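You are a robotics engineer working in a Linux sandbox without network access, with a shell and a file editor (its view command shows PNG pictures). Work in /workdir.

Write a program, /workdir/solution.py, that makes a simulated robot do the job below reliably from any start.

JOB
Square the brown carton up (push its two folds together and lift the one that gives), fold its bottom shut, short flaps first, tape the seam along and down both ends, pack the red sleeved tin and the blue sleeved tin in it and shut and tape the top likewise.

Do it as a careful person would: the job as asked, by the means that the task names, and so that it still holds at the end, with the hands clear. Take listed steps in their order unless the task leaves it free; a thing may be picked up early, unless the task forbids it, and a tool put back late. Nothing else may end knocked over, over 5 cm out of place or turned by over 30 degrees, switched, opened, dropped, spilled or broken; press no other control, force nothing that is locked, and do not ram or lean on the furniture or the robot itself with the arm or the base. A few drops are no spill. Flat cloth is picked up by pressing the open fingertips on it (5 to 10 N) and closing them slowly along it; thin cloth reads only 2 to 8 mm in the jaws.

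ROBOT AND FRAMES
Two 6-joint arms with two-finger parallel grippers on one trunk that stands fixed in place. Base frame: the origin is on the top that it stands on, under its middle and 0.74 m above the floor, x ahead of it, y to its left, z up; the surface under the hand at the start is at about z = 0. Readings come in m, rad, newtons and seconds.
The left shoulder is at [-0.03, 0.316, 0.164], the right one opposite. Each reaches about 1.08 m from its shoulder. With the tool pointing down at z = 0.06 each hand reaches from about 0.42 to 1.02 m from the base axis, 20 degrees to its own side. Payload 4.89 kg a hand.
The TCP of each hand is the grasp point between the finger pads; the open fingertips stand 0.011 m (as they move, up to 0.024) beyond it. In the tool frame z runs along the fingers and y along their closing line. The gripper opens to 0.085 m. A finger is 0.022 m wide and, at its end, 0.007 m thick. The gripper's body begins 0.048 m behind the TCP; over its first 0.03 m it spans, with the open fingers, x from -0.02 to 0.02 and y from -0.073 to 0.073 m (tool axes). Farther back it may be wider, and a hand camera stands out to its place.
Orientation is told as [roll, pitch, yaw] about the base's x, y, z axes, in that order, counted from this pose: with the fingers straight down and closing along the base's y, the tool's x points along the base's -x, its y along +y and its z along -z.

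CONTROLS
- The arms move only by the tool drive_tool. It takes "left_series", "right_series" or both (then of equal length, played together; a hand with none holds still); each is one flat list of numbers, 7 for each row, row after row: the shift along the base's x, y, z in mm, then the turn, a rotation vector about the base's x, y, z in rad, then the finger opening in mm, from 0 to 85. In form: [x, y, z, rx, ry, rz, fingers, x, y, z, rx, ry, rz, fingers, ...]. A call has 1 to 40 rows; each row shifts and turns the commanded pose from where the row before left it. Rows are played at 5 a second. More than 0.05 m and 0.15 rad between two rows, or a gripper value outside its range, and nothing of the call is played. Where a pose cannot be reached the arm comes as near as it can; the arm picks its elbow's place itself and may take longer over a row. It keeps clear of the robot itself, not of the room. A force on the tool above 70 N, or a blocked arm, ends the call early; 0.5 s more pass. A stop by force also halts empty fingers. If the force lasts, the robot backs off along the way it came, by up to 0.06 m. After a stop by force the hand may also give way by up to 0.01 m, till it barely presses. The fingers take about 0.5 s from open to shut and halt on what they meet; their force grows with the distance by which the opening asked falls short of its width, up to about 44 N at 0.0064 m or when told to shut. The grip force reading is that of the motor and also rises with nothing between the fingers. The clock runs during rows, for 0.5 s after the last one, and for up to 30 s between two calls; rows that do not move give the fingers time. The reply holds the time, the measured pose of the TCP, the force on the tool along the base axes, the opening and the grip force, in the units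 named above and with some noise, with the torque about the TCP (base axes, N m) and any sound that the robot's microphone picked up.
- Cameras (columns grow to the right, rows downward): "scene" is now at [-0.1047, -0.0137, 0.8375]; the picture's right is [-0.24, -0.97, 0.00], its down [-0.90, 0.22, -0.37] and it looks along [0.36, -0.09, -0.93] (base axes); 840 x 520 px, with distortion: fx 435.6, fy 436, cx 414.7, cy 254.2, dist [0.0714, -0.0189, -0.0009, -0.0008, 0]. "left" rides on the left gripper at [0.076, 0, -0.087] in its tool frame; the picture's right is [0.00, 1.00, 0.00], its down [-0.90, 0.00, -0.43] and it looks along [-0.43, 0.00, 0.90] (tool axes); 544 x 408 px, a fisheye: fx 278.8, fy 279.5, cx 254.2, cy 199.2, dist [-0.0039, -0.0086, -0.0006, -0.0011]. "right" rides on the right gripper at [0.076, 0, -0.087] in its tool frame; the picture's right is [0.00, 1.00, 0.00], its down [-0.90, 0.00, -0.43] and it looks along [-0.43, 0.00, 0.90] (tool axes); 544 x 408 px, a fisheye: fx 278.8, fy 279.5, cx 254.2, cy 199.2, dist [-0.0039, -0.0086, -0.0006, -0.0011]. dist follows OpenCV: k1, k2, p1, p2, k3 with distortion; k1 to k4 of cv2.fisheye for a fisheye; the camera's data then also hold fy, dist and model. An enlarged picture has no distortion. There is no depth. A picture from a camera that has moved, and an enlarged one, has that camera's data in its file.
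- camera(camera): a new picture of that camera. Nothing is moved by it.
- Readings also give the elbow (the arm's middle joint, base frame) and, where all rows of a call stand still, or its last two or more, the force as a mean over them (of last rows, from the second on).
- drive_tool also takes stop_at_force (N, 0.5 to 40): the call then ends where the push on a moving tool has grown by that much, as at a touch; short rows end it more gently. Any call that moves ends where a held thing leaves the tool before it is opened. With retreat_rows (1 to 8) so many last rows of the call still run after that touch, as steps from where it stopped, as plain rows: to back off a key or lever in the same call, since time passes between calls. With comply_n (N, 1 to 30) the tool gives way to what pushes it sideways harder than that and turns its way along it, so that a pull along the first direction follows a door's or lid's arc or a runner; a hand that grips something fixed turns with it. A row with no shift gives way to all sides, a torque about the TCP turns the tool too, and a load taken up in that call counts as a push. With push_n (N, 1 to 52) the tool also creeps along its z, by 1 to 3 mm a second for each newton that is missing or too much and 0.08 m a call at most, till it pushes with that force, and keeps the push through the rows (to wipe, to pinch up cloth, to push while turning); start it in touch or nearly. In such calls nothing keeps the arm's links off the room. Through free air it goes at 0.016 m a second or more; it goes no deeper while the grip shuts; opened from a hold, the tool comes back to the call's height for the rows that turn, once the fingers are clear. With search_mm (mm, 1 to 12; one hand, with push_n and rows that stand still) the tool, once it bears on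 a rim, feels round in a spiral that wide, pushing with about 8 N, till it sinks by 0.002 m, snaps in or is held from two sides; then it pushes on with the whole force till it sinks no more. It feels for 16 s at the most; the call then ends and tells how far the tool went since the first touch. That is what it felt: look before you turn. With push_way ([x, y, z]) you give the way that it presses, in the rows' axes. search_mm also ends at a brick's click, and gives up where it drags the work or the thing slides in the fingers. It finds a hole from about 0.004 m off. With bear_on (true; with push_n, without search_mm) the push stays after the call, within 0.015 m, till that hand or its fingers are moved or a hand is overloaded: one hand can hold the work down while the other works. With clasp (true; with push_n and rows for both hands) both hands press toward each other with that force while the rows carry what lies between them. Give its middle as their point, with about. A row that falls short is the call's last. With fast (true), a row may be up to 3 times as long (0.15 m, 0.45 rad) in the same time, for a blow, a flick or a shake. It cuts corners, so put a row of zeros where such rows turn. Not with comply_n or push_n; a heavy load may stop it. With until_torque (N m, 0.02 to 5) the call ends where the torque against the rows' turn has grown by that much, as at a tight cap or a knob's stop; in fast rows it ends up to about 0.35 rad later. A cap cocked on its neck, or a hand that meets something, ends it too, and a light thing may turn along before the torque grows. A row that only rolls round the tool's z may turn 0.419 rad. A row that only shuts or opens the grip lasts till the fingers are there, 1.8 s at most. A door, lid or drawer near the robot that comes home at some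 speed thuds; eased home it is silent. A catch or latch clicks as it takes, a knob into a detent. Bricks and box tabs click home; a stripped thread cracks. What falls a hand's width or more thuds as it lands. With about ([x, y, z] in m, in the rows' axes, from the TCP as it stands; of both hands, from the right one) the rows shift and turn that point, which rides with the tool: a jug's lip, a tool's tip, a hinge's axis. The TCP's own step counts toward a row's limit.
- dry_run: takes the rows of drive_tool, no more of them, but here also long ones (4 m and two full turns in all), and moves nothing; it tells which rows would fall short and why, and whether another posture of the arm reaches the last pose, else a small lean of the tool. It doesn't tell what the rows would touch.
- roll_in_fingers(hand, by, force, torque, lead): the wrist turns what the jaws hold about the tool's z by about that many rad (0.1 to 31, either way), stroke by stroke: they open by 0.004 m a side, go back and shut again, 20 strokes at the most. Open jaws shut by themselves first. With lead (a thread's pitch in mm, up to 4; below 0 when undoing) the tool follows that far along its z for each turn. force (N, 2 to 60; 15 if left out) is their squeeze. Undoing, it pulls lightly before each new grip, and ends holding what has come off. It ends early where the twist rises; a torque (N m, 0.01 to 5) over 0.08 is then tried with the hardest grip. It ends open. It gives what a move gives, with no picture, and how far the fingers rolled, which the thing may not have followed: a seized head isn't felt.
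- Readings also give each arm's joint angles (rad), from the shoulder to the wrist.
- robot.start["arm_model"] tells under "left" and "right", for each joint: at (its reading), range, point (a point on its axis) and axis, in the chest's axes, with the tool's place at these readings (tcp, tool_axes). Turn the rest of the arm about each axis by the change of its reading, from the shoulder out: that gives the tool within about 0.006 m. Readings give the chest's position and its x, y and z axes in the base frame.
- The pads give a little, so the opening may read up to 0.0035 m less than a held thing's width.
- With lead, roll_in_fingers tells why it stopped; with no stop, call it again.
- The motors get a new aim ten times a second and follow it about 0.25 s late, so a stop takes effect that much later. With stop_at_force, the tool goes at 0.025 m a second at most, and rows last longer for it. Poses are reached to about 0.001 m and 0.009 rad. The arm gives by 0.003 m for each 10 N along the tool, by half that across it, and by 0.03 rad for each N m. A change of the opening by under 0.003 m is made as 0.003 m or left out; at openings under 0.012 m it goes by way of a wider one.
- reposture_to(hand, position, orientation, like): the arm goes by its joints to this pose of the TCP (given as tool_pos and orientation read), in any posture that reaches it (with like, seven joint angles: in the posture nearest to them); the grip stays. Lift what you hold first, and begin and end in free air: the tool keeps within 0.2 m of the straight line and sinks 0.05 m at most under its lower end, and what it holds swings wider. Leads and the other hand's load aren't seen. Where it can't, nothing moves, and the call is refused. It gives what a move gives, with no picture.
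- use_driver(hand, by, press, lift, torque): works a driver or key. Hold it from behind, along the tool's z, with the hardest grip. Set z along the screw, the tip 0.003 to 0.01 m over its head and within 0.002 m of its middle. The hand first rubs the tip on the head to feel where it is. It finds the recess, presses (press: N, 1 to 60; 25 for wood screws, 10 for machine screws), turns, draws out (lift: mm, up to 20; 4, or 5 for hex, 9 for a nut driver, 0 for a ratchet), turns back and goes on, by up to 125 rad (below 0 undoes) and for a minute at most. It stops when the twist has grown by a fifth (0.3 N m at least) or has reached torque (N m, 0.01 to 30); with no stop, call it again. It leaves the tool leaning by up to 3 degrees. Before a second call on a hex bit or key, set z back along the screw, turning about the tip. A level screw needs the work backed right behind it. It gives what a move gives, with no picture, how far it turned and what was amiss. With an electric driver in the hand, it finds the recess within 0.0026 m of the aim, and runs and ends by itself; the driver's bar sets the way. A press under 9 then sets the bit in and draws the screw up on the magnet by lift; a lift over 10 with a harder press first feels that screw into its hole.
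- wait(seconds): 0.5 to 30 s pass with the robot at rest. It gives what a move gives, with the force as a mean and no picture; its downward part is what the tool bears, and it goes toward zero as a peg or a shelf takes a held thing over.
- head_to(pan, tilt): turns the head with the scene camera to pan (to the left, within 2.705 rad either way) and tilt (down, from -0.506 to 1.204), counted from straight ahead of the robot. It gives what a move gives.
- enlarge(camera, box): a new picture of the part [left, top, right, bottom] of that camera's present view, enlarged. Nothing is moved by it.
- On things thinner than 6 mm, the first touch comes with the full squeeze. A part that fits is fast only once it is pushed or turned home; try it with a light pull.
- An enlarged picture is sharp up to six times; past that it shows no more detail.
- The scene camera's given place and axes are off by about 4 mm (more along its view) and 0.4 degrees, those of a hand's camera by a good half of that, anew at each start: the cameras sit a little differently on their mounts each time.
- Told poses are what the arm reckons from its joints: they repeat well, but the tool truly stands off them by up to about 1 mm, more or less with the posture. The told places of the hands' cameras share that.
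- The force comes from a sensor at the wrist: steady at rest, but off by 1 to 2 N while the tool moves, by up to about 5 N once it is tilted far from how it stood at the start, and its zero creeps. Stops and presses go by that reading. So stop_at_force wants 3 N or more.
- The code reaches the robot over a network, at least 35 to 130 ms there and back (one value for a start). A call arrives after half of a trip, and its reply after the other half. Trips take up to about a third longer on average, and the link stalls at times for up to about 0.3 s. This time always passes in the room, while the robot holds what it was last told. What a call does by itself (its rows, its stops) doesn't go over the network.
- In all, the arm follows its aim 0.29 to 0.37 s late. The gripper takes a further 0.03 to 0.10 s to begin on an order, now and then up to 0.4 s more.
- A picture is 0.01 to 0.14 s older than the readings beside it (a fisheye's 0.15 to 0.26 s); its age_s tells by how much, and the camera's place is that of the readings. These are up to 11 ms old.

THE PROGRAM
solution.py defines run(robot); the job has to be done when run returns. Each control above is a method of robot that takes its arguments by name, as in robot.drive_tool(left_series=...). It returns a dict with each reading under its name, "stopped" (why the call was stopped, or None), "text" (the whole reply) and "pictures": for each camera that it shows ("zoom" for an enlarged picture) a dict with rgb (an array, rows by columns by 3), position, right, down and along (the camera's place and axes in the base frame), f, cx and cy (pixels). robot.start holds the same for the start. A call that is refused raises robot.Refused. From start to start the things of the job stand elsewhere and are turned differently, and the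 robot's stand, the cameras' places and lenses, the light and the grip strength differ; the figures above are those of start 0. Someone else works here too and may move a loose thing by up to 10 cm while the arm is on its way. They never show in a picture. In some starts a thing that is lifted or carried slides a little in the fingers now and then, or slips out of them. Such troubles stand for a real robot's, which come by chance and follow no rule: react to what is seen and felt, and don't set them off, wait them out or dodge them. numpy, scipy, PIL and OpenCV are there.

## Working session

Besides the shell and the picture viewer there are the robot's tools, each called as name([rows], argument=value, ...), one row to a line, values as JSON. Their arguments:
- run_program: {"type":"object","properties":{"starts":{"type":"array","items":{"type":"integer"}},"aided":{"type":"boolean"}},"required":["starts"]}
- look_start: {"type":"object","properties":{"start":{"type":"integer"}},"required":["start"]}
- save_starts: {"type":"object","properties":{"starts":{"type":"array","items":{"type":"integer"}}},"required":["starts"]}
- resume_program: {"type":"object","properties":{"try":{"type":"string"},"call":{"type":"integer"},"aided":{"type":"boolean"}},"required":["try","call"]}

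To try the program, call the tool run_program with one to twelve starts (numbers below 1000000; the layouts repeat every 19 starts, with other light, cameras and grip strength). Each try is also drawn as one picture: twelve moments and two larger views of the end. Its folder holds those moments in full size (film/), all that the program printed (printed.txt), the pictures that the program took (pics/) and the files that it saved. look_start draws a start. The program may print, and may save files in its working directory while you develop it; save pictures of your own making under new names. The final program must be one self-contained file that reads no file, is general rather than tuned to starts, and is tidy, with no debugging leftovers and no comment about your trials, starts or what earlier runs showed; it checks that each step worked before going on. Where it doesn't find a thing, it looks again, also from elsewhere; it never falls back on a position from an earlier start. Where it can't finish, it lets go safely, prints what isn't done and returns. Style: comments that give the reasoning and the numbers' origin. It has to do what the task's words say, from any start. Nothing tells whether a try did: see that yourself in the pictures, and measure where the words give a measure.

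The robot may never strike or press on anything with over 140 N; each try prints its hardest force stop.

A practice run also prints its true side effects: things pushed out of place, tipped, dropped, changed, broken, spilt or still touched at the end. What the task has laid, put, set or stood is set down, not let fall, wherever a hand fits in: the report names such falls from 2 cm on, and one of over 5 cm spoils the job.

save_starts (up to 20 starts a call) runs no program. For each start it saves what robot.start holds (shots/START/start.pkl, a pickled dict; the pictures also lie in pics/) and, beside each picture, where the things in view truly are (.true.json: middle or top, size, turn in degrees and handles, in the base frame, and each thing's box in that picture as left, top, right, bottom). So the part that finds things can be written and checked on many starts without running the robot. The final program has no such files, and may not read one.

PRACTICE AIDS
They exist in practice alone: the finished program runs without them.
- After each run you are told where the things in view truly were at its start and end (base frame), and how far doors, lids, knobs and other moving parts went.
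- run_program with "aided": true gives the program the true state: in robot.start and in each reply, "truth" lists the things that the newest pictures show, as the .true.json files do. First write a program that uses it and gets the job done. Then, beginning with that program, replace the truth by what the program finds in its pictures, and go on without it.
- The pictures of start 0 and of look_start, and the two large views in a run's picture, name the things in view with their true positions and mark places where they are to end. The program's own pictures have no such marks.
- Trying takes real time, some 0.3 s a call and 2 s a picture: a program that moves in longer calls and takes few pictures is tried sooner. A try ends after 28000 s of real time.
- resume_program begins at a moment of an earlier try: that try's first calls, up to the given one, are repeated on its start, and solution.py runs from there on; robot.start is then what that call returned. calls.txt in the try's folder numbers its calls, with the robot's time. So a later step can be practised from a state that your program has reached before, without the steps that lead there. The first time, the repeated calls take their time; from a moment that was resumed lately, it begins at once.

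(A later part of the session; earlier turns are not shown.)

```bash
cd /workdir && cat src/c_things.py && sed -n 1,213p src/a_geo.py
```

```text
# ----------------------------------------------------------------------------------------- things

# The carton: 0.2 x 0.15 x 0.1 m inside, of 4 mm card, its flaps hinged at the card's inner face.
CARD, FLAP = 0.004, 0.075
INNER = np.array([0.1, 0.075, 0.05])   # half sizes
OUTER = INNER + CARD
# Lying flat, its frame is at the middle of the wide wall that lies on the table, x towards the fold
# that gives and y towards its top. The other fold stays on the table.
FIXED_FOLD, GIVING_FOLD, FLAT_HALF_WIDTH = -0.1, 0.25, INNER[2] + FLAP
FLAT_MIDDLE = (FIXED_FOLD + GIVING_FOLD) / 2

# A tin's frame is on the table under its middle, x along it.
TIN = np.array([0.0585, 0.0285, 0.021])   # half sizes
TINS = "red tin", "blue tin"

# The tape gun lies on its side. Its frame is on the table under the middle of its outline, x to the
# nose, y to the roll's side.
ROLLER, ROLLER_RADIUS = np.array([0.141, -0.05, 0.029]), 0.0125
HANDLE_LINE, HANDLE_WIDTH = -0.018, 0.022
GUN_BALLS = np.array(
    [[0.141, -0.05, z, 0.0135] for z in (0.012, 0.029, 0.046)] + [[0.115, -0.035, z, 0.02] for z in (0.018, 0.04)]
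    + [[0.085, -0.025, 0.029, 0.034], [-0.015, -0.025, 0.025, 0.033]]
    + [[0.033 + 0.028 * cos(a), 0.0095 + 0.028 * sin(a), 0.029, 0.033] for a in range(0, 360, 60)]
    + [[x, HANDLE_LINE, 0.029, 0.018] for x in np.arange(-0.14, -0.03, 0.025)])
TIN_BALLS = np.array([[x, y, TIN[2], 0.024] for x in (-0.04, 0, 0.04) for y in (-0.01, 0.01)])
BALLS = {"gun": GUN_BALLS, **{name: TIN_BALLS for name in TINS}}
WIDTHS = {"gun": HANDLE_WIDTH, **{name: 2 * TIN[1] for name in TINS}}   # where they are gripped

# Blocks of the loose things: middle and half sizes.
BLOCKS = {"gun": [([0.033, 0.0095, 0.029], [0.05, 0.05, 0.029]), ([0.11, -0.035, 0.029], [0.045, 0.028, 0.029]),
                  ([-0.085, HANDLE_LINE, 0.027], [0.068, 0.012, 0.02])],
          "carton": [([FLAT_MIDDLE, 0, 0.006], [0.175, FLAT_HALF_WIDTH, 0.006])],
          **{name: [(TIN[2] * Z, TIN)] for name in TINS}}


def blocks_of(name, place):
    return [(place @ pose(middle), np.array(half)) for middle, half in BLOCKS[name]]


def load_of(name, grip):
    """A held thing as balls in the tool frame; `grip` is the tool's pose in the thing's frame."""
    return laid_out(inverse(grip), BALLS[name])[0]


def footprint(x_from, x_to, half_width, step=0.025):
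    """A rectangle on the table as a grid of points (balls without size)."""
    return np.array([[x, y, 0.005, 0] for x in sweep(x_from, x_to, step) for y in sweep(-half_width, half_width, step)])


CARTON_POINTS = footprint(FIXED_FOLD, GIVING_FOLD, FLAT_HALF_WIDTH)


FLAP_SIDES = X, -X, Y, -Y   # the short flaps, then the long ones


class Box:
    """The opened carton. Its frame is at the middle of its walls, x along the seams, z to its top."""

    def __init__(self, frame, shut=(), folded=(0, 0, 0, 0), angle=90):
        self.shut = shut       # the ends that are taped: -1 the bottom, 1 the top
        self.folded = folded   # how far each upper flap is folded in
        self.angle = angle     # between its walls
        self.low, self.high = (end * (OUTER + Z * (0 if end in shut else FLAP - CARD)) for end in (-1, 1))
        self.frame = raised(frame, -self.lowest(frame))
        self.upper_end = round(frame[2, 2])   # 0 while it lies on a wall
        self.flat_ends = shut + (self.upper_end,) * (min(folded[2:]) > 80)   # only tape keeps long flaps that far down

    def but(self, **changes):
        return Box(**{"frame": self.frame, "shut": self.shut, "folded": self.folded, "angle": self.angle, **changes})

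    def lowest(self, frame):
        return apply(frame, list(product(*zip(self.low, self.high))))[:, 2].min()

    def points(self):
        """A grid through the box with its flaps, as balls without size in its own frame."""
        return np.array([[*point, 0] for point in product(*[sweep(low, high, 0.04) for low, high in zip(self.low, self.high)])])

    def ground(self):
        """The frame on the table under it with x along the seam, pointing away from the robot or to its left."""
        x, y, yaw = table_place(self.frame)
        return on_table(x, y, 45 + wrapped(yaw - 45, 180))

    def top(self):
        """Height of the upper long flaps' outside once they are shut."""
        return self.frame[2, 3] + OUTER[2]

    def long_flap(self, side):
        """For the upper long flap on one side of the ground frame: its crease's pose, y outward, and its angle."""
        crease = self.ground() @ on_table(0, 0, 90 - 90 * side) @ pose([0, INNER[1], self.top() - CARD])
        return crease, self.folded[2 if crease[:3, 1] @ self.frame[:3, 1] > 0 else 3]

    def solid(self):
        return [(self.frame @ pose((self.low + self.high) / 2), (self.high - self.low) / 2)]

    def walls(self):
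        """Blocks for the box standing open at the top, with all its upper flaps up."""
        height = (self.top() - CARD + FLAP) / 2
        return [(self.ground() @ pose(side * axis * (OUTER - CARD / 2) + Z * height),
                 OUTER * (X + Y - axis) + axis * CARD / 2 + Z * height) for axis in (X, Y) for side in (1, -1)]

    def body(self, *extras):
        """Blocks for the standing box up to its shut upper flaps, and more given in its ground frame."""
        parts = [(Z * self.top() / 2, OUTER * (X + Y) + Z * self.top() / 2), *extras]
        return [(self.ground() @ pose(middle), np.array(half)) for middle, half in parts]

    def roofed(self):
        """Blocks for the standing box with its upper long flaps sprung back half way."""
        return self.body(([0, 0, self.top()], [INNER[0], 0.04, 0.05]))

    def blocks(self):
        return self.roofed() if min(self.folded[2:]) > 40 else self.solid()

    def plates(self):
        """The walls, flaps and taped ends, each as a corner and the two sides from there; and the edges that show."""
        half = INNER + CARD / 2
        slant = 2 * half[1] * (X * cos(self.angle) - Y * sin(self.angle))   # the wall at +y stays where it is
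        behind, ahead = half * (Y - X), half * (Y + X)
        feet = (ahead + slant, ahead), (behind, behind + slant), (ahead, behind), (behind + slant, ahead + slant)
        plates = [(a - half * Z, b - a, 2 * half * Z) for a, b in feet]
        edges = [(a - half * Z, a + half * Z) for a, _ in feet]
        for end in (1, -1):
            if end in self.flat_ends:
                plates.append((behind + end * half * Z, ahead - behind, slant))
                edges += [(a + end * half * Z, b + end * half * Z) for a, b in feet]
                continue
            for (a, b), side, angle in zip(feet, FLAP_SIDES, self.folded if end == self.upper_end else (0, 0, 0, 0)):
                hinge = end * Z * (INNER[2] - CARD * abs(side[0]))   # the short flaps' creases lie lower
                a, b, flap = a + hinge, b + hinge, FLAP * (end * Z * cos(angle) - side * sin(angle))
                plates.append((a, b - a, flap))
                edges += [(a + flap, b + flap), (a, a + flap), (b, b + flap)] + [(a, b)] * int(angle > 25)
        return np.array(plates), edges


"""Erect a flat carton, tape its bottom, pack two tins in it, and tape its top.

Lengths are in metres, design angles in degrees, joint angles in radians. A pose is a 4 x 4 matrix
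in the base frame. The file goes from geometry over the arms and the cameras to the job's steps.
"""
import re
from collections import Counter
from contextlib import contextmanager, suppress
from copy import copy
from functools import partial
from itertools import chain, product

import cv2
import numpy as np
from scipy.ndimage import distance_transform_edt
from scipy.optimize import least_squares
from scipy.spatial.distance import cdist
from scipy.spatial.transform import Rotation

X, Y, Z = np.eye(3)


class Trouble(Exception):
    """A step did not do what it should have done."""


# --------------------------------------------------------------------------------------- geometry

def sin(angle):
    return np.sin(np.radians(angle))


def cos(angle):
    return np.cos(np.radians(angle))


def dot(a, b):
    return np.einsum("...i,...i", a, b)


def norm(v):
    return np.sqrt(dot(v, v))


def unit(v):
    return v / np.asarray(norm(v))[..., None]


def turn(axis, angle):
    return Rotation.from_rotvec(axis * np.radians(angle)).as_matrix()


def axes(z, x):
    """The rotation whose z axis is z and whose x axis is as near to x as it can be."""
    z = unit(z)
    x = unit(x - z * (x @ z))
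    return np.column_stack([x, np.cross(z, x), z])


def pose(point, rotation=np.eye(3)):
    result = np.eye(4)
    result[:3, :3], result[:3, 3] = rotation, point
    return result


def on_table(x, y, yaw):
    return pose([x, y, 0], turn(Z, yaw))


def heading(direction):
    return np.degrees(np.arctan2(direction[1], direction[0]))


def table_place(frame):
    """x, y and yaw of a pose."""
    return np.array([frame[0, 3], frame[1, 3], heading(frame[:3, 0])])


def placed(local, point, rotation):
    """The pose with this rotation that has its own point `local` at `point`."""
    return pose(point - rotation @ local, rotation)


def raised(frame, height):
    return pose(Z * height) @ frame


def shifted(frame, steps):
    """A pose moved over the table by each step: x, y, and a turn about its own middle."""
    frames = np.repeat(frame[None], len(steps), 0)
    frames[:, :3, :3] = Rotation.from_rotvec(np.radians(steps[:, 2:]) * Z).as_matrix() @ frame[:3, :3]
    frames[:, :2, 3] += steps[:, :2]
    return frames


def drawn_back(tool, distance):
    return tool @ pose(-Z * distance)


def inverse(frame):
    return np.linalg.inv(frame)


def apply(frames, points):
    """Points (n x 3, or one) given in one pose or in a stack of poses, in the base frame."""
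    points = np.asarray(points, float)
    origin = frames[..., None, :3, 3] if points.ndim > 1 else frames[..., :3, 3]
    return points @ np.swapaxes(frames[..., :3, :3], -1, -2) + origin


def laid_out(frames, balls):
    """Balls (n x 4: centre, radius) given in each of these poses, in the base frame."""
    centres = apply(np.reshape(frames, (-1, 4, 4)), balls[:, :3])
    return np.concatenate([centres, balls[:, 3:] + 0 * centres[..., :1]], -1)


def twist(a, b):
    return Rotation.from_matrix(b[:3, :3] @ a[:3, :3].T).as_rotvec()


def apart(a, b):
    """Distance and angle (rad) between two poses."""
    return norm(b[:3, 3] - a[:3, 3]), norm(twist(a, b))


def is_near(a, b, distance, angle):
    return (apart(a, b) < np.array([distance, np.radians(angle)])).all()


def blend(a, b, share):
    return pose(a[:3, 3] + (b[:3, 3] - a[:3, 3]) * share,
                Rotation.from_rotvec(twist(a, b) * share).as_matrix() @ a[:3, :3])


def wrapped(angle, period=360):
    return (angle + period / 2) % period - period / 2


def sweep(first, last, step):
    """Both ends and even steps of at most `step` between them."""
    return np.linspace(first, last, int(np.ceil(abs(last - first) / step)) + 1)


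def segment_distance(a, b, c, d):
    """Least distance between the segments a-b and c-d."""
    u, v, w = b - a, d - c, a - c
    uu, uv, vv, uw, vw = dot(u, u) + 1e-12, dot(u, v), dot(v, v) + 1e-12, dot(u, w), dot(v, w)
    s = np.clip((uv * vw - vv * uw) / (uu * vv - uv * uv + 1e-14), 0, 1)
    t = np.clip((uv * s + vw) / vv, 0, 1)
    s = np.clip((uv * t - uw) / uu, 0, 1)
    return norm(w + s[..., None] * u - t[..., None] * v)


def block_distance(points, frame, half):
    """Distance of points from a block given by its middle's pose and half sizes; below 0 inside."""
    x, y, z = (np.abs(points @ axis - frame[:3, 3] @ axis) - size for axis, size in zip(frame[:3, :3].T, half))
    return np.sqrt(sum(np.maximum(beyond, 0) ** 2 for beyond in (x, y, z))) + np.minimum(np.maximum(np.maximum(x, y), z), 0)


def ball_distance(balls, others, far=0.05):
    """For each set of balls (n x k x 4: centre, radius), its least distance from the other balls, up to `far`."""
    flat, others = balls.reshape(-1, 4), others.reshape(-1, 4)
    towards = unit((others.mean(0) - flat.mean(0))[:3])   # what lies far apart along this need not be compared
    fronts, backs = flat @ [*towards, 1], others @ [*towards, -1]
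    near, others = np.flatnonzero(fronts > backs.min() - far), others[backs < fronts.max() + far]
    gaps = np.full(len(flat), far)
    for part in np.array_split(near, len(near) // 200 + 1):
        gaps[part] = (cdist(flat[part, :3], others[:, :3]) - others[:, 3]).min(1, initial=1) - flat[part, 3]
    return np.minimum(gaps, far).reshape(len(balls), -1).min(1)


def find_path(clearance, start, goal, spread, margin):
    """Corners of a path between two points of a configuration space, by two random trees.

    clearance maps points to the room left there. The path keeps `margin`, except near its ends,
    which may be tighter; `spread` is the scale of each coordinate.
    """
    ends = clearance(np.array([start, goal]))

    def length(step):
        return norm(step / spread)

    def is_free(a, b):
        points = np.linspace(a, b, int(length(b - a) / 0.05) + 2)
        ramp = np.minimum(ends[0] + 0.02 * length(points - start), ends[1] + 0.02 * length(points - goal))
        return (clearance(points) > np.minimum(margin, ramp - 0.002)).all()

    def nearest(tree, point):
        return tree[length(np.array([branch[-1] for branch in tree]) - point).argmin()]

    if is_free(start, goal):
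        return [start, goal]
    chance = np.random.default_rng(0)
    trees = [[start]], [[goal]]
    for count in range(3000):
        grown, other = trees[count % 2], trees[1 - count % 2]
        point = start + (goal - start) * chance.random() + chance.normal(0, spread)
        branch = nearest(grown, point)
        point = branch[-1] + (point - branch[-1]) * min(1, 0.7 / length(point - branch[-1]))
        if not is_free(branch[-1], point):
            continue
        grown.append(branch + [point])
        rest = nearest(other, point)
        if is_free(point, rest[-1]):
            path = (grown[-1] + rest[::-1])[::-1 if count % 2 else 1]
            corners, at = [start], 0
            while at < len(path) - 1:
                at = next(k for k in range(len(path) - 1, at, -1) if k == at + 1 or is_free(path[at], path[k]))
                corners.append(path[at])
            return corners
    raise Trouble("no free way")
```

```bash
cd /workdir && grep -n '' runs/058_start57/log.txt | sed -n '/rooms \[24, 24\]/,$p' | grep -E 'fold_short|let_go|withdraw|rooms|begin|TROUBLE' | sed -n '6,30p' | cut -c1-250; echo; grep -n '' runs/058_start32/log.txt | sed -n '/rooms \[27, 27\]/,$p' | grep -E 'clasp|rooms' | sed -n '1,26p' | cut -c1-220; cat dev/see.py
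```

```text
124:  rooms [17, 27]
125:86 begin:581/travel:575 t=214 |l p[255,27,107] F[-0.4,1.9,-1.9] M[-0.3,-0.16,-0.1] w60.0
126:87 begin:581/travel:575 t=218 |r p[331,-290,113] F[0.2,-0.6,-0.4] M[0.05,0.06,0.04] w0.0
142:  rooms [21]
143:99 begin:581/travel:575 t=245 |l p[225,-88,297] F[0.5,0.0,-0.4] M[0.03,0.08,-0.01] w40.0
157:  rooms [26]
158:110 begin:581/travel:575 t=273 |r p[185,-610,106] F[0.4,-1.5,-0.4] M[0.2,0.09,-0.07] w49.9
173:  rooms [24, 24]
174:123 begin:581/travel:575 t=307 |l p[394,98,290] F[1.5,0.3,-0.2] M[0.01,0.2,-0.04] w0.0
175:124 begin:581/travel:575 t=309 |r p[239,-136,290] F[0.2,-0.4,-0.3] M[0.02,0.03,0.03] w0.0
178:126 fold_short_flaps:2022 t=312 |l p[396,99,240] F[1.5,0.4,0.1] M[-0.02,0.19,-0.04] w0.0 |r p[239,-137,240] F[0.6,-0.9,-0.3] M[0.07,0.09,0.08] w0.0
179:127 fold_short_flaps:2024 t=315 |l p[385,81,246] F[3.3,3.9,0.0] M[0.04,0.04,-0.02] w0.0 |r p[254,-116,245] F[-1.9,-4.2,0.2] M[0.0,0.03,0.02] w0.0 STOP stopped in row 11 (right hand): the force on the tool passed its limit at 83 N (the readin
180:  !!TROUBLE ('a move was stopped (stopped in row 11 (right hand): the force on the tool passed its limit at 83 N (the readings are from after the stop); the commanded pose is now the measured one)',) fold_short_flaps:2024 play:586 drive:508
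185:131 let_go:1786/withdraw:542 t=325 |l p[385,81,285] F[3.6,3.7,-0.6] M[0.07,0.1,-0.05] w16.1 |r p[253,-116,284] F[-1.9,-4.6,-1.1] M[0.04,0.11,0.06] w15.6
192:  rooms [24, 24]
193:136 begin:581/travel:575 t=339 |l p[380,112,290] F[1.1,0.3,0.0] M[0.0,0.14,-0.03] w0.0
194:137 begin:581/travel:575 t=342 |r p[222,-122,289] F[0.6,-1.1,-0.3] M[0.1,0.12,0.08] w0.0
197:139 fold_short_flaps:2022 t=346 |l p[381,112,241] F[1.3,0.1,-0.3] M[0.0,0.16,-0.03] w0.0 |r p[223,-121,241] F[0.1,0.0,0.2] M[-0.06,0.04,0.03] w0.0
198:140 fold_short_flaps:2024 t=349 |l p[370,94,246] F[3.6,3.7,0.8] M[0.09,0.05,-0.01] w0.0 |r p[236,-101,246] F[-1.3,-3.6,-0.4] M[-0.01,0.1,0.06] w0.0 STOP stopped in row 11 (right hand): the force on the tool passed its limit at 88 N (the readin
199:  !!TROUBLE ('a move was stopped (stopped in row 11 (right hand): the force on the tool passed its limit at 88 N (the readings are from after the stop); the commanded pose is now the measured one)',) fold_short_flaps:2024 play:586 drive:508
204:  !!TROUBLE ('the box is not where it was',) let_go:1785 check_in_place:1770
205:144 let_go:1786/withdraw:542 t=358 |l p[370,93,246] F[2.2,1.3,-0.1] M[0.03,0.18,-0.06] w16.1 |r p[236,-101,245] F[-0.3,-2.7,-0.8] M[0.13,0.12,0.09] w16.1
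212:  !!TROUBLE ('no room to move the box',) steer:1924 steering:1613 moving:1371
213:  !!TROUBLE ('no room to move the box',) steer:1927 steering:1613 moving:1371
218:152 let_go:1786/withdraw:542 t=372 |l p[290,385,503] F[-1.8,-0.7,-1.5] M[0.14,-0.28,-0.09] w32.0 |r p[290,-385,503] F[-0.6,-1.5,-1.7] M[-0.03,-0.18,0.11] w32.0

388:  rooms [27, 27]
393:287 roll:1989/clasp:1996 t=743 |l p[215,28,130] F[-0.6,-0.5,3.0] M[0.42,-0.26,0.12] w59.5 |r p[310,-188,139] F[-0.5,-2.5,0.2] M[0.28,-0.12,-0.07] w0.0
394:288 roll:1989/clasp:1998 t=746 |l p[222,11,129] F[-2.8,3.5,3.2] M[0.34,-0.27,0.09] w60.0 |r p[303,-171,139] F[1.3,-6.2,0.6] M[0.2,-0.16,-0.12] w0.0
395:289 roll:1989/clasp:2003 t=749 |l p[212,6,124] F[-3.1,4.7,0.1] M[0.11,-0.12,0.24] w60.0 |r p[301,-171,130] F[1.1,-7.2,0.0] M[0.15,-0.17,-0.07] w0.0
396:290 roll:1989/clasp:2003 t=751 |l p[212,6,112] F[-3.2,5.4,0.7] M[-0.01,-0.19,0.25] w60.0 |r p[301,-171,119] F[1.5,-6.6,2.4] M[0.24,-0.14,-0.13] w0.0
397:291 roll:1989/clasp:2003 t=752 |l p[204,23,112] F[-1.1,-0.9,0.0] M[0.1,-0.14,0.18] w59.5 |r p[309,-188,118] F[-0.7,-2.2,0.0] M[0.25,-0.1,-0.1] w0.0
398:292 roll:1989/clasp:2003 t=753 |l p[195,42,132] F[-1.3,-0.4,-0.6] M[0.07,-0.2,0.14] w59.5 |r p[318,-206,138] F[-1.2,-2.5,-0.3] M[0.32,-0.16,-0.14] w0.0
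405:  rooms [17, 17]
410:300 roll:1989/clasp:1996 t=774 |l p[217,32,107] F[-0.3,-0.3,3.8] M[0.51,-0.36,0.07] w59.5 |r p[306,-188,118] F[-0.8,-2.6,0.2] M[0.3,-0.15,-0.11] w0.0
411:301 roll:1989/clasp:1998 t=777 |l p[225,15,107] F[-3.4,4.7,4.1] M[0.3,-0.42,0.04] w60.0 |r p[298,-171,117] F[2.3,-7.2,0.4] M[0.17,-0.14,-0.08] w0.0
412:302 roll:1989/clasp:2003 t=780 |l p[215,8,77] F[-2.9,3.5,3.0] M[0.08,-0.12,0.17] w60.0 |r p[300,-172,80] F[0.8,-4.3,2.1] M[0.18,-0.12,-0.07] w0.0
413:303 roll:1989/clasp:2003 t=782 |l p[214,7,66] F[-2.9,4.3,3.1] M[0.09,-0.13,0.15] w60.0 |r p[301,-171,69] F[0.7,-6.2,3.0] M[0.22,-0.19,-0.14] w0.0
414:304 roll:1989/clasp:2003 t=783 |l p[207,25,64] F[-0.6,-0.6,-0.3] M[0.07,-0.1,0.09] w59.5 |r p[308,-188,68] F[-0.6,-2.2,0.0] M[0.24,-0.11,-0.08] w0.0
415:305 roll:1989/clasp:2003 t=784 |l p[198,43,84] F[-0.8,-0.1,-0.3] M[0.01,-0.13,0.09] w59.5 |r p[317,-207,88] F[-0.7,-2.6,-0.2] M[0.32,-0.13,-0.12] w0.0
422:  rooms [17, 17]
427:313 roll:1989/clasp:1996 t=806 |l p[215,34,106] F[-0.8,-0.8,3.8] M[0.53,-0.35,0.1] w59.5 |r p[305,-185,117] F[-0.6,-2.8,0.2] M[0.32,-0.13,-0.09] w0.0
428:314 roll:1989/clasp:1998 t=808 |l p[222,16,106] F[-3.8,5.8,4.2] M[0.26,-0.4,-0.01] w60.0 |r p[299,-168,117] F[1.9,-8.7,0.1] M[0.18,-0.22,-0.12] w0.0
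429:315 roll:1989/clasp:2003 t=812 |l p[214,8,77] F[-2.8,5.9,3.5] M[0.02,-0.09,0.13] w60.0 |r p[300,-171,80] F[1.4,-6.1,2.6] M[0.24,-0.15,-0.12] w0.0
430:316 roll:1989/clasp:2003 t=813 |l p[214,7,64] F[-3.9,4.4,2.9] M[0.05,-0.18,0.18] w60.0 |r p[301,-171,68] F[1.1,-5.9,2.6] M[0.22,-0.14,-0.06] w0.0
431:317 roll:1989/clasp:2003 t=815 |l p[206,25,63] F[-0.8,0.0,-0.3] M[0.0,-0.13,0.07] w59.5 |r p[308,-188,67] F[-0.8,-1.8,-0.1] M[0.19,-0.13,-0.07] w0.0
432:318 roll:1989/clasp:2003 t=816 |l p[198,43,83] F[-1.0,-0.3,-0.4] M[0.02,-0.18,0.1] w59.5 |r p[316,-207,87] F[-0.9,-2.2,0.0] M[0.26,-0.13,-0.11] w0.0
439:  rooms [16, 16]
444:326 roll:1989/clasp:1996 t=837 |l p[213,34,106] F[-0.8,-0.5,3.9] M[0.51,-0.34,0.13] w59.5 |r p[305,-185,118] F[-0.3,-2.6,0.7] M[0.26,-0.1,-0.06] w0.0
445:327 roll:1989/clasp:1998 t=840 |l p[221,16,106] F[-3.5,4.5,4.0] M[0.31,-0.38,-0.02] w60.0 |r p[298,-168,118] F[1.7,-7.7,0.2] M[0.19,-0.18,-0.1] w0.0
446:328 roll:1989/clasp:2003 t=843 |l p[214,8,76] F[-3.0,4.7,3.2] M[0.04,-0.06,0.07] w60.0 |r p[301,-171,81] F[2.1,-6.1,2.8] M[0.21,-0.17,-0.12] w0.0
447:329 roll:1989/clasp:2003 t=844 |l p[214,8,64] F[-2.9,2.6,2.2] M[0.07,-0.11,0.11] w60.0 |r p[301,-171,69] F[0.9,-5.5,2.3] M[0.25,-0.14,-0.11] w0.0
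# helpers for perception tests
import sys,glob,json,time,re,pickle
sys.path.insert(0,'/workdir/dev')
import numpy as np, cv2, xlib, lay
src=''.join(open('/workdir/src/'+f).read() for f in('a_geo.py','b_arm.py','c_things.py','d_see.py','e_job.py'))
S=type(sys)('S'); open('/tmp/SRC.py','w').write(src); exec(compile(src,'/tmp/SRC.py','exec'),S.__dict__)
np.set_printoptions(precision=3,suppress=True,linewidth=200)
def truth(r):
    T={}
    for l in open(r+'/truth.jsonl'):
        for t in json.loads(l)['truth']: T[t['name']]=t
    return T
def hiding(ql=None,qr=None):
    b=[S.Arm(h).body(np.array(q) if q is not None else S.FOLDED_BACK,0.085,S.NO_LOAD)[0] for h,q in(('left',ql),('right',qr))]
    return S.robot_balls(b)
def overlay(pic,rgb,outline,frame,col=(0,255,0)):
    for look,(pts,out) in outline.groups:
        for u in pic.project(S.apply(frame,pts.reshape(-1,3))): cv2.circle(rgb,(int(round(u[0]*4)),int(round(u[1]*4))),3,col,-1,cv2.LINE_AA,2)
def shots(r):
    """(log entry, picture data) for each picture of a dev run"""
    L=[json.loads(l) for l in open(r+'/truth.jsonl')]; F=[f for f in sorted(glob.glob(r+'/pics/*.png')) if '/000_' not in f]
    F=F[-len(L):]; return [(l,xlib.loadpic(f),f) for l,f in zip(L,F)]
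class FakeCell:
    def __init__(s,l,D):
        s.arms=s.left,s.right=S.Arm('left'),S.Arm('right')
        for a,q,w in zip(s.arms,l['q'],l['w']): a.joints=np.array(q); a.width=w; a.tool=a.shape(a.joints)[0]
        s.robot=s; s.D=D
    def camera(s,camera): return {'pictures':{camera:s.D}}
    def wait(s,t): pass
    def other(s,a): return s.right if a is s.left else s.left
def picture_of(l,D):
    c=FakeCell(l,D); e=S.Eyes(c); e.mount=np.array(l['corr'])
    return e.scene_picture(D) if l['cam'] in('scene','zoom') else e.hand_picture(getattr(c,l['cam']))
def mm(f): p=S.table_place(f); return '(%.0f %.0f %.1f)'%(p[0]*1000,p[1]*1000,p[2])
def true_place(l,name):
    n,d={'carton':('brown carton',0),'gun':('red tape gun',0),'red tin':('red sleeved tin',90),'blue tin':('blue sleeved tin',90)}[name]
    return next((S.on_table(*t['centre'][:2],t['yaw']+d) for t in l['truth'] or () if t['name']==n),None)
def sheet(ims,cols,W,path='/workdir/v/a.png'):
    ims=[cv2.resize(i,(W,int(W*i.shape[0]/i.shape[1])),interpolation=cv2.INTER_AREA) for i in ims]; H=max(i.shape[0] for i in ims)
    ims=[cv2.copyMakeBorder(i,0,H-i.shape[0],0,0,0) for i in ims]; ims+=[ims[0]*0]*(-len(ims)%cols)
    cv2.imwrite(path,np.vstack([np.hstack(ims[i:i+cols]) for i in range(0,len(ims),cols)])[...,::-1])
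def box_of(v): return S.Box(np.array(v[0]),tuple(v[1]),tuple(v[2]),v[3])
def masked(p,D):
    rgb=D['rgb'].copy(); m=p.image[...,3]<0.5; rgb[m]=(rgb[m]*0.6+np.array([0,0,90])).astype('u1'); return rgb
```

```bash
cd /workdir && cat > /tmp/r1.py <<'E'
import sys; sys.path.insert(0,'/workdir/dev'); sys.path.insert(0,'/tmp')
from see import *
from k1 import NAMES
def replies(r):
    out={}; f=open(r+'/replies.pkl','rb')
    try:
        while 1: n,name,k=pickle.load(f); out[n]=(name,k)
    except EOFError: return out
def arms_of(k):
    A=[S.Arm('left'),S.Arm('right')]
    for a in A: a.read(k)
    return A
def gaps(k,blocks):
    o=[]
    for a in arms_of(k):
        b=a.balls(); d=np.min([S.block_distance(b[:,:3],*B) for B in blocks],0)-b[:,3]
        o+=[(round(d[S.BALL_PART==p].min()*1000),a.side[0]+'.'+NAMES[p]) for p in range(12)]
    return sorted(o)[:5]
if __name__=='__main__':
    R=replies('runs/058_start57'); print(R[127][1]['text'])
    L=[json.loads(l) for l in open('runs/058_start57/truth.jsonl')]
    l=[l for l in L if l['call']==125][0]; box=box_of(l['box'])
    for n in(126,127): print(gaps(R[n][1],box.walls()))
    print([t for t in l['truth'] if 'carton' in t['name']])
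    A=arms_of(R[127][1]); print(A[1].tool, A[1].joints, A[1].body(A[1].joints,0,S.NO_LOAD)[1])
    print(S.inverse(box.ground())@A[1].tool,S.inverse(box.ground())@A[0].tool)
    l=[l for l in L if l['call']<86 and l['box']][-1]; box=box_of(l['box'])
    for n in(63,64,65,66,69):print(n,gaps(R[n][1],box.solid()))
E
OMP_NUM_THREADS=1 python /tmp/r1.py; ls runs/058_start32/film runs/058_start57/film
```

```text
time: 315.0
left_tool_pos: [0.3853, 0.0808, 0.2459]
left_orientation: [0.003, -0.286, -2.154]
left_wrist_force: [3.3, 3.9, 0.0]
left_wrist_torque: [0.04, 0.04, -0.02]
left_grip_width: 0.0
left_grip_force: 31.8
left_joint angles: [0.365, -0.093, 0.0, 1.929, 1.777, 1.29, -1.796]
left_elbow: [0.0212, 0.4269, 0.5872]
right_tool_pos: [0.2535, -0.1161, 0.245]
right_orientation: [-0.005, -0.297, 0.981]
right_wrist_force: [-1.9, -4.2, 0.2]
right_wrist_torque: [0.0, 0.03, 0.02]
right_grip_width: 0.0
right_grip_force: 31.6
right_joint angles: [0.534, -0.557, 0.0, 2.321, 2.037, 1.449, -0.429]
right_elbow: [-0.137, -0.5282, 0.525]
left joints allow a turn about the tool's z of: [1.222, -4.712]
right joints allow a turn about the tool's z of: [3.491, -2.618]
chest position: [-0.0, 0.0002, 0.164]
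chest axes: [[1.0, 0.0001, 0.0], [-0.0001, 1.0, 0.0], [0.0, 0.0, 1.0]]
head pan, tilt: [-0.148, 1.201]
stops so far: 1, the hardest at 83 N
stopped in row 11 (right hand): the force on the tool passed its limit at 83 N (the readings are from after the stop); the commanded pose is now the measured one
[(24, 'l.fingers'), (25, 'r.fingers'), (42, 'l.links'), (42, 'r.links'), (80, 'r.block')]
[(-1, 'r.fingers'), (4, 'l.fingers'), (26, 'r.links'), (30, 'l.links'), (79, 'r.block')]
[{'name': 'brown carton', 'centre': [0.258, 0.025, 0.127], 'size': [0.2, 0.101, 0.004], 'yaw': -125.0, 'tilt': 90, 'foot_top_z': [0.076, 0.177]}, {'name': 'brown carton inside', 'top': [0.321, -0.019, 0.171], 'size': [0.188, 0.138], 'yaw': -125.0}, {'name': 'brown carton right bottom flap', 'centre': [0.257, -0.108, 0.211], 'handles': [[0.238, -0.093, 0.241]], 'moves': 'turns', 'axis': [-0.76, 0.65, 0.0], 'pivot': [0.258, -0.108, 0.173], 'now': -1.6, 'shut_open': [90.0, 0.0]}, {'name': 'brown carton left bottom flap', 'centre': [0.376, 0.06, 0.211], 'handles': [[0.394, 0.045, 0.241]], 'moves': 'turns', 'axis': [0.76, -0.65, 0.0], 'pivot': [0.375, 0.059, 0.173], 'now': -1.4, 'shut_open': [90.0, 0.0]}, {'name': 'brown carton back bottom flap', 'centre': [0.371, -0.071, 0.215], 'handles': [[0.348, -0.095, 0.244]], 'moves': 'turns', 'axis': [-0.57, -0.82, 0.0], 'pivot': [0.375, -0.074, 0.177], 'now': 8.3, 'shut_open': [90.0, 0.0]}, {'name': 'brown carton right wall', 'centre': [0.258, -0.108, 0.127], 'moves': 'turns', 'axis': [0.0, 0.0, 1.0], 'pivot': [0.202, -0.058, 0.127], 'now': 84.5, 'shut_open': [90.0, 0.0]}, {'name': 'brown carton left wall', 'centre': [0.375, 0.059, 0.127], 'moves': 'turns', 'axis': [0.0, 0.0, 1.0], 'pivot': [0.431, 0.009, 0.127], 'now': 84.5, 'shut_open': [90.0, 0.0]}, {'name':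 'brown carton front bottom flap', 'centre': [0.258, 0.025, 0.215], 'handles': [[0.277, 0.051, 0.245]], 'moves': 'turns', 'axis': [0.57, 0.82, 0.0], 'pivot': [0.258, 0.025, 0.177], 'now': 1.2, 'shut_open': [90.0, 0.0]}, {'name': 'brown carton back wall', 'centre': [0.375, -0.074, 0.127], 'moves': 'turns', 'axis': [0.0, 0.0, 1.0], 'pivot': [0.316, -0.155, 0.127], 'now': 95.5, 'shut_open': [90.0, 0.0]}, {'name': 'brown carton right top flap', 'centre': [0.258, -0.108, 0.042], 'handles': [[0.258, -0.108, 0.012]], 'moves': 'turns', 'axis': [0.76, -0.65, 0.0], 'pivot': [0.258, -0.108, 0.08], 'now': 0.0, 'shut_open': [90.0, 0.0]}, {'name': 'brown carton left top flap', 'centre': [0.375, 0.059, 0.042], 'handles': [[0.375, 0.059, 0.012]], 'moves': 'turns', 'axis': [-0.76, 0.65, 0.0], 'pivot': [0.375, 0.059, 0.08], 'now': 0.1, 'shut_open': [90.0, 0.0]}, {'name': 'brown carton back top flap', 'centre': [0.374, -0.073, 0.038], 'handles': [[0.374, -0.073, 0.008]], 'moves': 'turns', 'axis': [0.57, 0.82, 0.0], 'pivot': [0.375, -0.074, 0.076], 'now': 1.1, 'shut_open': [90.0, 0.0]}]
[[-0.532 -0.83   0.167  0.254]
 [-0.795  0.557  0.24  -0.116]
 [-0.293 -0.005 -0.956  0.245]
 [ 0.     0.     0.     1.   ]] [ 0.534 -0.557  2.321  2.037  1.449 -0.429] 0.10819999999999999
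[[-0.956  0.006  0.293 -0.116]
 [ 0.004  1.    -0.006 -0.   ]
 [-0.293 -0.005 -0.956  0.245]
 [ 0.     0.     0.     1.   ]] [[ 0.959  0.003 -0.282  0.121]
 [ 0.002 -1.    -0.004 -0.002]
 [-0.282  0.003 -0.959  0.246]
 [ 0.     0.     0.     1.   ]]
63 [(-46, 'l.block'), (-20, 'l.links'), (-16, 'l.w3'), (-13, 'l.fingers'), (13, 'r.shoulder')]
64 [(-46, 'l.block'), (-20, 'l.links'), (-16, 'l.w3'), (-13, 'l.fingers'), (13, 'r.shoulder')]
65 [(-12, 'l.block'), (-10, 'l.fingers'), (-4, 'l.links'), (8, 'r.fingers'), (22, 'l.w3')]
66 [(-12, 'l.block'), (-10, 'l.fingers'), (-4, 'l.links'), (8, 'r.fingers'), (22, 'l.w3')]
69 [(-44, 'r.fingers'), (-6, 'r.links'), (29, 'r.cam'), (54, 'r.block'), (58, 'r.w3')]
runs/058_start32/film:
00_0s.png
01_76s.png
02_130s.png
03_193s.png
04_323s.png
05_465s.png
06_558s.png
07_710s.png
08_804s.png
09_856s.png
10_897s.png
11_919s.png

runs/058_start57/film:
00_0s.png
01_56s.png
02_100s.png
03_140s.png
04_197s.png
05_266s.png
06_370s.png
07_381s.png
08_396s.png
09_464s.png
10_490s.png
11_509s.png
```

View /workdir/runs/058_start32/film.png

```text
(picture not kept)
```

```bash
cd /workdir && sed -n '398,412p' runs/058_start32/log.txt | cut -c1-160; cat dev/build.py; grep -n '' runs/058_start32/log.txt | sed -n '/STEP 6/,/STEP 7/p' | sed -n '1,48p' | cut -c1-210
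```

```text
292 roll:1989/clasp:2003 t=753 |l p[195,42,132] F[-1.3,-0.4,-0.6] M[0.07,-0.2,0.14] w59.5 |r p[318,-206,138] F[-1.2,-2.5,-0.3] M[0.32,-0.16,-0.14] w0.0
293 clear_view:1113/fold_back:596 t=758 |r p[290,-385,502] F[1.1,-0.5,-0.3] M[0.07,0.14,-0.04] w0.0
294 clear_view:1113/fold_back:596 t=762 |l p[290,385,502] F[-0.6,-0.4,-0.4] M[0.07,-0.06,-0.03] w59.5
295 look:1127/glance:1123 t=762 camera scene
  find_box (259 -79 114.4) up0 [0, 0, 0, 0] a90 err(1 2 0.4) 0.72
296 box:1223/close_up:1150 t=762 enlarge scene
  BOX (257 -78 114.5) up0 [0, 0, 0, 0] a90 err(-1 2 0.5) lw=88
  rooms [17, 17]
297 begin:581/travel:575 t=767 |l p[208,51,126] F[-0.3,-0.5,3.8] M[0.51,-0.34,0.07] w59.5
298 begin:581/travel:575 t=772 |r p[315,-204,138] F[-0.8,-2.5,0.3] M[0.27,-0.15,-0.11] w0.0
299 check_in_place:1765/glance:1123 t=772 camera scene
  find_box (260 -79 114.4) up0 [0, 0, 0, 0] a90 err(2 2 0.4) 0.72
300 roll:1989/clasp:1996 t=774 |l p[217,32,107] F[-0.3,-0.3,3.8] M[0.51,-0.36,0.07] w59.5 |r p[306,-188,118] F[-0.8,-2.6,0.2] M[0.3,-0.15,-0.11] w0.0
301 roll:1989/clasp:1998 t=777 |l p[225,15,107] F[-3.4,4.7,4.1] M[0.3,-0.42,0.04] w60.0 |r p[298,-171,117] F[2.3,-7.2,0.4] M[0.17,-0.14,-0.08] w0.0
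302 roll:1989/clasp:2003 t=780 |l p[215,8,77] F[-2.9,3.5,3.0] M[0.08,-0.12,0.17] w60.0 |r p[300,-172,80] F[0.8,-4.3,2.1] M[0.18,-0.12,-0.07] w0.0
# build.py final | dev [RUN STEP] [last=N] [extra.py] : solution.py from src (dev: with logging; RUN STEP: resume state)
import sys,pickle,glob,base64,zlib,os
R=lambda f: open('/workdir/'+f).read()
src=''.join(R('src/'+f) for f in sorted(os.listdir('/workdir/src')) if f.endswith('.py'))
if sys.argv[1]=='dev':
    src+=R('dev/spy.py'); a=sys.argv[2:]
    for x in a:
        if x.startswith('last='): src+='LAST=%s\n'%x[5:]
        if x.endswith('.py'): src+=open(x).read()
    upto=[int(x[5:]) for x in a if x.startswith('call=')]
    a=[x for x in a if '=' not in x and not x.endswith('.py')]
    if a:
        run=sorted(glob.glob('/workdir/runs/%s*'%a[0]))[-1]; b=open(run+'/state%02d.pkl'%int(a[1]),'rb').read()
        src+='STATE=%r\n'%base64.b64encode(zlib.compress(b)).decode()
        class U(pickle.Unpickler):
            def find_class(s,m,n): return type(n,(),{}) if not m.startswith(('numpy','builtins')) else super().find_class(m,n)
        import io; n=U(io.BytesIO(b)).load()[1]; rep={}
        if upto:
            g=open(run+'/replies.pkl','rb')
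            while True:
                try: k,name,r=pickle.load(g)
                except EOFError: break
                if n<k<=upto[0]: rep[k]=(name,r)
        src+='REPLIES=%r\n'%base64.b64encode(zlib.compress(pickle.dumps(rep))).decode()
        print('resume',os.path.basename(run),'call',(upto or [n])[0])
open('/workdir/solution.py','w').write(src); compile(src,'solution.py','exec')
212:STEP 6 tape the bottom real 382
213:  rooms [15]
214:155 begin:581/travel:575 t=394 |l p[275,-254,90] F[0.6,-0.1,1.2] M[-0.06,-0.04,0.01] w49.7
215:156 hand_picture:1153/wait:515 t=395 |l p[275,-254,90] F[0.2,-0.2,1.4] M[-0.06,-0.09,-0.02] w49.7 |r p[290,-385,503] F[1.1,-0.2,0.2] M[0.06,0.17,-0.08] w0.0
216:157 loose_thing:1200/hand_picture:1157 t=395 camera left
217:158 tape:2065/pick:1806 t=397 |l p[258,-241,68] F[0.7,0.1,1.7] M[-0.13,-0.08,0.04] w49.7
218:159 tape:2065/pick:1807 t=399 |l p[231,-220,32] F[0.5,-0.5,1.7] M[-0.04,-0.1,0.0] w49.7
219:160 pick:1808/grip:512 t=401 |l p[232,-220,33] F[1.1,0.1,1.4] M[-0.13,-0.3,0.0] w22.1
220:161 tape:2066/lift:1816 t=403 |l p[231,-220,82] F[0.5,-0.7,-2.8] M[-0.12,-0.34,-0.05] w22.1
221:  rooms [24]
222:162 travel:570/fold_back:596 t=411 |l p[290,385,502] F[0.0,-0.9,-4.1] M[0.15,0.1,0.06] w22.1
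223:163 begin:581/travel:575 t=418 |r p[353,20,269] F[0.8,-2.4,2.3] M[0.32,-0.13,-0.18] w65.5
224:164 check_in_place:1765/glance:1123 t=418 camera scene
225:  find_box (319 -20 -127.1) up-1 [69, 66, 51, 51] a89 err(-1 -2 0.9) 0.62
226:165 tape:2094/hold_down:2089 t=424 |r p[354,21,199] F[-0.3,-2.5,10.0] M[0.24,-0.11,-0.12] w64.8
227:166 hold_down:2090/press:523 t=426 |r p[354,21,198] F[1.0,-2.9,15.6] M[0.23,-0.13,-0.13] w65.3
228:167 hold_down:2090/press:523 t=427 |r p[354,21,198] F[0.7,-3.0,18.2] M[0.16,-0.12,-0.07] w65.5
229:168 tape:2095/travel:575 t=433 |l p[213,-156,322] F[-1.0,0.0,-4.0] M[0.16,-0.1,0.09] w22.1
230:169 hand_picture:1153/wait:515 t=434 |l p[213,-156,322] F[-0.9,-0.2,-4.0] M[0.18,-0.08,0.09] w22.1 |r p[354,21,198] F[0.3,-2.7,18.6] M[0.14,-0.14,-0.07] w65.5
231:170 grip_on_gun:1207/hand_picture:1157 t=434 camera left
232:  GUN IN HAND roller off [ -0.6163   0.     -28.0479] pitch 6.6
233:  !!TROUBLE ('the gun has slid in the fingers',) tape:2099
234:171 open:1821/grip:512 t=438 |r p[354,21,201] F[-0.2,-2.3,7.9] M[0.22,-0.12,-0.11] w82.1
235:172 check_in_place:1765/glance:1123 t=438 camera scene
236:  find_box (189 94 -149.3) up-1 [69, 66, 51, 51] a89 err(-135 111 -22.3) 0.43
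237:173 let_go:1786/withdraw:542 t=442 |l p[213,-156,322] F[-0.8,-0.3,-4.0] M[0.19,-0.07,0.1] w22.1 |r p[384,31,232] F[0.4,-2.7,1.9] M[0.34,-0.14,-0.19] w81.6 REACH pproached as far as the arm can: row 4 (row 4
238:  !!TROUBLE ('the right arm fell short',) let_go:1786 withdraw:542 drive:502
239:174 travel:570/fold_back:596 t=449 |r p[290,-386,502] F[1.5,-0.5,-0.3] M[0.04,0.19,-0.07] w81.6
240:175 put:1832/travel:575 t=453 |l p[233,-221,88] F[0.4,-0.3,-2.5] M[-0.2,-0.42,-0.01] w22.1
241:176 let_go:1791/put:1833 t=454 |l p[232,-221,62] F[0.2,-0.1,-2.1] M[-0.27,-0.44,0.01] w22.1
242:177 put:1834/lower:529 t=456 |l p[232,-222,39] F[-0.2,-0.1,1.5] M[-0.25,-0.39,-0.02] w22.1
243:178 open:1821/grip:512 t=457 |l p[232,-221,37] F[0.3,0.0,2.2] M[-0.17,-0.17,0.03] w50.4
244:179 put:1835/leave:1827 t=459 |l p[281,-260,88] F[0.3,-0.4,1.4] M[-0.06,-0.1,-0.02] w50.4
245:180 clear_view:1113/fold_back:596 t=465 |l p[289,386,503] F[-0.6,-0.6,-0.4] M[0.11,-0.07,-0.02] w50.4
246:181 look:1127/glance:1123 t=465 camera scene
247:  find_box (340 -11 -132.5) up-1 [69, 66, 51, 51] a89 err(-1 -2 0.5) 0.70
248:182 box:1223/close_up:1150 t=465 enlarge scene
249:  BOX (340 -12 -132.7) up-1 [69, 66, 54, 51] a89 err(-1 -3 0.3) 
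250:  rooms [18]
251:183 begin:581/travel:575 t=475 |l p[242,-107,226] F[-0.7,-1.9,1.3] M[-0.04,0.04,-0.07] w30.5
252:184 begin:581/travel:575 t=476 |l p[242,-107,226] F[-0.7,-1.3,0.9] M[-0.01,0.03,-0.1] w30.5
253:185 check_in_place:1765/glance:1123 t=476 camera scene
254:  find_box (339 -8 -132.3) up-1 [69, 66, 54, 51] a89 err(-2 1 0.7) 0.46
255:186 steer:1930/pinch:1938 t=481 |l p[253,-52,207] F[-0.6,-2.2,3.0] M[0.08,-0.03,-0.07] w30.5
256:187 pinch:1939/grip:512 t=483 |l p[254,-52,206] F[-0.7,-1.7,0.9] M[-0.02,0.01,-0.07] w12.5
257:188 pinch:1940/grip:512 t=485 |l p[253,-52,207] F[-0.8,-1.7,4.1] M[0.16,0.15,-0.11] w3.6
258:189 steer:1932 t=486 |l p[240,-69,207] F[0.6,0.4,5.2] M[0.26,0.03,-0.09] w3.6
259:190 steer:1933/grip:512 t=488 |l p[240,-69,207] F[-0.3,-1.3,0.4] M[0.03,0.01,-0.07] w19.9
```

```bash
cd /workdir && cat > /tmp/x.py <<'E'

def _clasp(self,pair):
    cell, box = self.cell, self.box
    cell.begin(*pair)
    self.check_in_place()
    cell.play(pair, 1, 2, 0.02, settle=True)
    cell.play(pair, 2, 3, 0.003, settle=True)
    for k in range(3,16,2):
        cell.play(pair,k,k+2,0.015,settle=True)
        SPY.enlarge(camera='scene',box=[330,140,510,290],debug=True); log('   ',k,[(t['name'][13:],t.get('centre'),t.get('tilt'),t.get('yaw')) for t in SPY.new.values() if t['name']=='brown carton' or 'wall' in t['name']])
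        if k in(3,7): SPY.camera(camera='left',debug=True); SPY.camera(camera='right',debug=True)
    raise SystemExit
_c0=Job.clasp
def _c(self,pair):
    if SPY.n>=296:
        try: _clasp(self,pair)
        except SystemExit: Job.attempt=None; TRIES=0; raise KeyError
    _c0(self,pair)
Job.clasp=_c
E
OMP_NUM_THREADS=1 python dev/build.py dev 058_start32 7 call=296 /tmp/x.py; ls -la solution.py
```

```text
resume 058_start32 call 296
-rw-r--r-- 1 agent agent 12614596 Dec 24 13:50 solution.py
```

resume_program(try="058_start32", call=296, aided=true)

```text
start 32: the program crashed; ended at 802 s after 23 calls; force stops 0; side effects: order carton is still touched; order carton back is still touched; picture: runs/059_start32/film.png
truly, at the start (base frame, m): brown carton middle [0.281, -0.216, 0.002], turned -113.0 degrees; red sleeved tin middle [0.181, 0.02, 0.021], turned -172.0 degrees; brown carton inside top [0.24, -0.199, 0.079], turned -113.0 degrees; blue sleeved tin middle [0.428, 0.068, 0.021], turned 66.0 degrees; round pie tin middle [0.565, 0.055, 0.023], turned -90.0 degrees; leaflet middle [0.522, -0.263, 0.133], turned -98.0 degrees; round pie tin middle [0.57, 0.18, 0.023], turned -90.0 degrees; brown carton back top flap middle [0.305, -0.389, 0.011], turned to 0.0 degrees (shut 90.0, open 0.0); round pie tin middle [0.57, -0.65, 0.023], turned -90.0 degrees; brown carton front top flap middle [0.363, -0.251, 0.002], turned to 0.0 degrees (shut 90.0, open 0.0); end handle middle [0.375, 0.157, 0.009], turned -90.0 degrees; brown carton left top flap middle [0.369, -0.226, 0.008], turned to 0.0 degrees (shut 90.0, open 0.0); brown carton back wall middle [0.223, -0.355, 0.011], turned to 178.0 degrees (shut 90.0, open 0.0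); red tape gun middle [0.189, -0.587, 0.029], turned -9.0 degrees; end handle middle [0.375, 0.232, 0.009], turned -90.0 degrees; thumb nut middle [0.274, 0.145, 0.018], turned -90.0 degrees
truly, at the end (base frame, m): brown carton middle [0.231, -0.005, 0.103], turned -66.0 degrees; red sleeved tin middle [-0.039, 0.22, 0.021], turned 135.0 degrees; brown carton inside top [0.222, -0.093, 0.107], turned -66.0 degrees; blue sleeved tin middle [0.041, 0.136, 0.021], turned -90.0 degrees; brown carton back wall middle [0.294, -0.145, 0.104], turned to 92.5 degrees (shut 90.0, open 0.0); brown carton front bottom flap middle [0.201, -0.06, 0.105], turned to 90.2 degrees (shut 90.0, open 0.0); brown carton back bottom flap middle [0.232, -0.131, 0.102], turned to 90.1 degrees (shut 90.0, open 0.0); brown carton back top flap middle [0.375, -0.108, 0.104], turned to 0.5 degrees (shut 90.0, open 0.0); brown carton front top flap middle [0.312, 0.031, 0.103], turned to 0.8 degrees (shut 90.0, open 0.0); brown carton right wall middle [0.264, -0.079, 0.002], turned to 87.5 degrees (shut 90.0, open 0.0); brown carton left bottom flap middle [0.218, -0.09, 0.167], turned to 89.8 degrees (shut 90.0, open 0.0); thumb nut middle [0.188, 0.145, 0.018], turned -90.0 degrees; brown carton right top flap middle [0.342, -0.044, 0.003], turned to 1.2 degrees (shut 90.0, open 0.0); thumb nut middle [0.274, 0.145, 0.018], turned -90.0 degrees; brown carton left wall middle [0.261, -0.071, 0.205], turned to 87.5 degrees (shut 90.0, open 0.0); brown carton left top flap middle [0.338, -0.036, 0.205], turned to 0.0 degrees (shut 90.0, open 0.0)
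truly, parts that move: brown carton back top flap turns from 90 (shut) to 0 (open) degrees: 0 at the start, -0.4 to 1.8 on the way, 0.5 at the end; brown carton front top flap turns from 90 (shut) to 0 (open) degrees: 0 at the start, -0.3 to 1.7 on the way, 0.8 at the end; brown carton left top flap turns from 90 (shut) to 0 (open) degrees: 0 at the start, 0 to 0.1 on the way, 0 at the end; brown carton back wall turns from 90 (shut) to 0 (open) degrees: 178 at the start, 45.1 to 178 on the way, 92.5 at the end; brown carton left bottom flap turns from 90 (shut) to 0 (open) degrees: 0 at the start, 0 to 117.7 on the way, 89.8 at the end; brown carton front bottom flap turns from 90 (shut) to 0 (open) degrees: 0 at the start, -0.5 to 90.3 on the way, 90.2 at the end; brown carton left wall turns from 90 (shut) to 0 (open) degrees: 2 at the start, 2 to 134.9 on the way, 87.5 at the end; brown carton back bottom flap turns from 90 (shut) to 0 (open) degrees: 0 at the start, -0.6 to 90.3 on the way, 90.1 at the end
Traceback (most recent call last):
  File "solution.py", line 2346, in _c
    try: _clasp(self,pair)
         ~~~~~~^^^^^^^^^^^
  File "solution.py", line 2342, in _clasp
    raise SystemExit
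SystemExit

During handling of the above exception, another exception occurred:

Traceback (most recent call last):
  File "solution.py", line 2323, in run
    log('STEP %d %s real %.0f'%(k,what,_time.time()-t0)); done.append('%d@%d'%(k,SPY.n)); step()
                                                                                          ~~~~^^
  File "solution.py", line 2185, in accomplish
    self.attempt(action)
    ~~~~~~~~~~~~^^^^^^^^
  File "solution.py", line 2191, in attempt
    action()
    ~~~~~~^^
  File "solution.py", line 2013, in stand_upright
    self.roll(Y, np.sign(self.box.frame[2, 0]), self.turning_site, self.turning_site)
    ~~~~~~~~~^^^^^^^^^^^^^^^^^^^^^^^^^^^^^^^^^^^^^^^^^^^^^^^^^^^^^^^^^^^^^^^^^^^^^^^^
  File "solution.py", line 1989, in roll
    self.clasp(self.plan.best(ways, lambda way: self.plan.rolling(self.box, axis, *way), "to clasp the box")[1])
    ~~~~~~~~~~^^^^^^^^^^^^^^^^^^^^^^^^^^^^^^^^^^^^^^^^^^^^^^^^^^^^^^^^^^^^^^^^^^^^^^^^^^^^^^^^^^^^^^^^^^^^^^^^^^
  File "solution.py", line 2347, in _c
    except SystemExit: Job.attempt=None; TRIES=0; raise KeyError
                                                  ^^^^^^^^^^^^^^
KeyError
```

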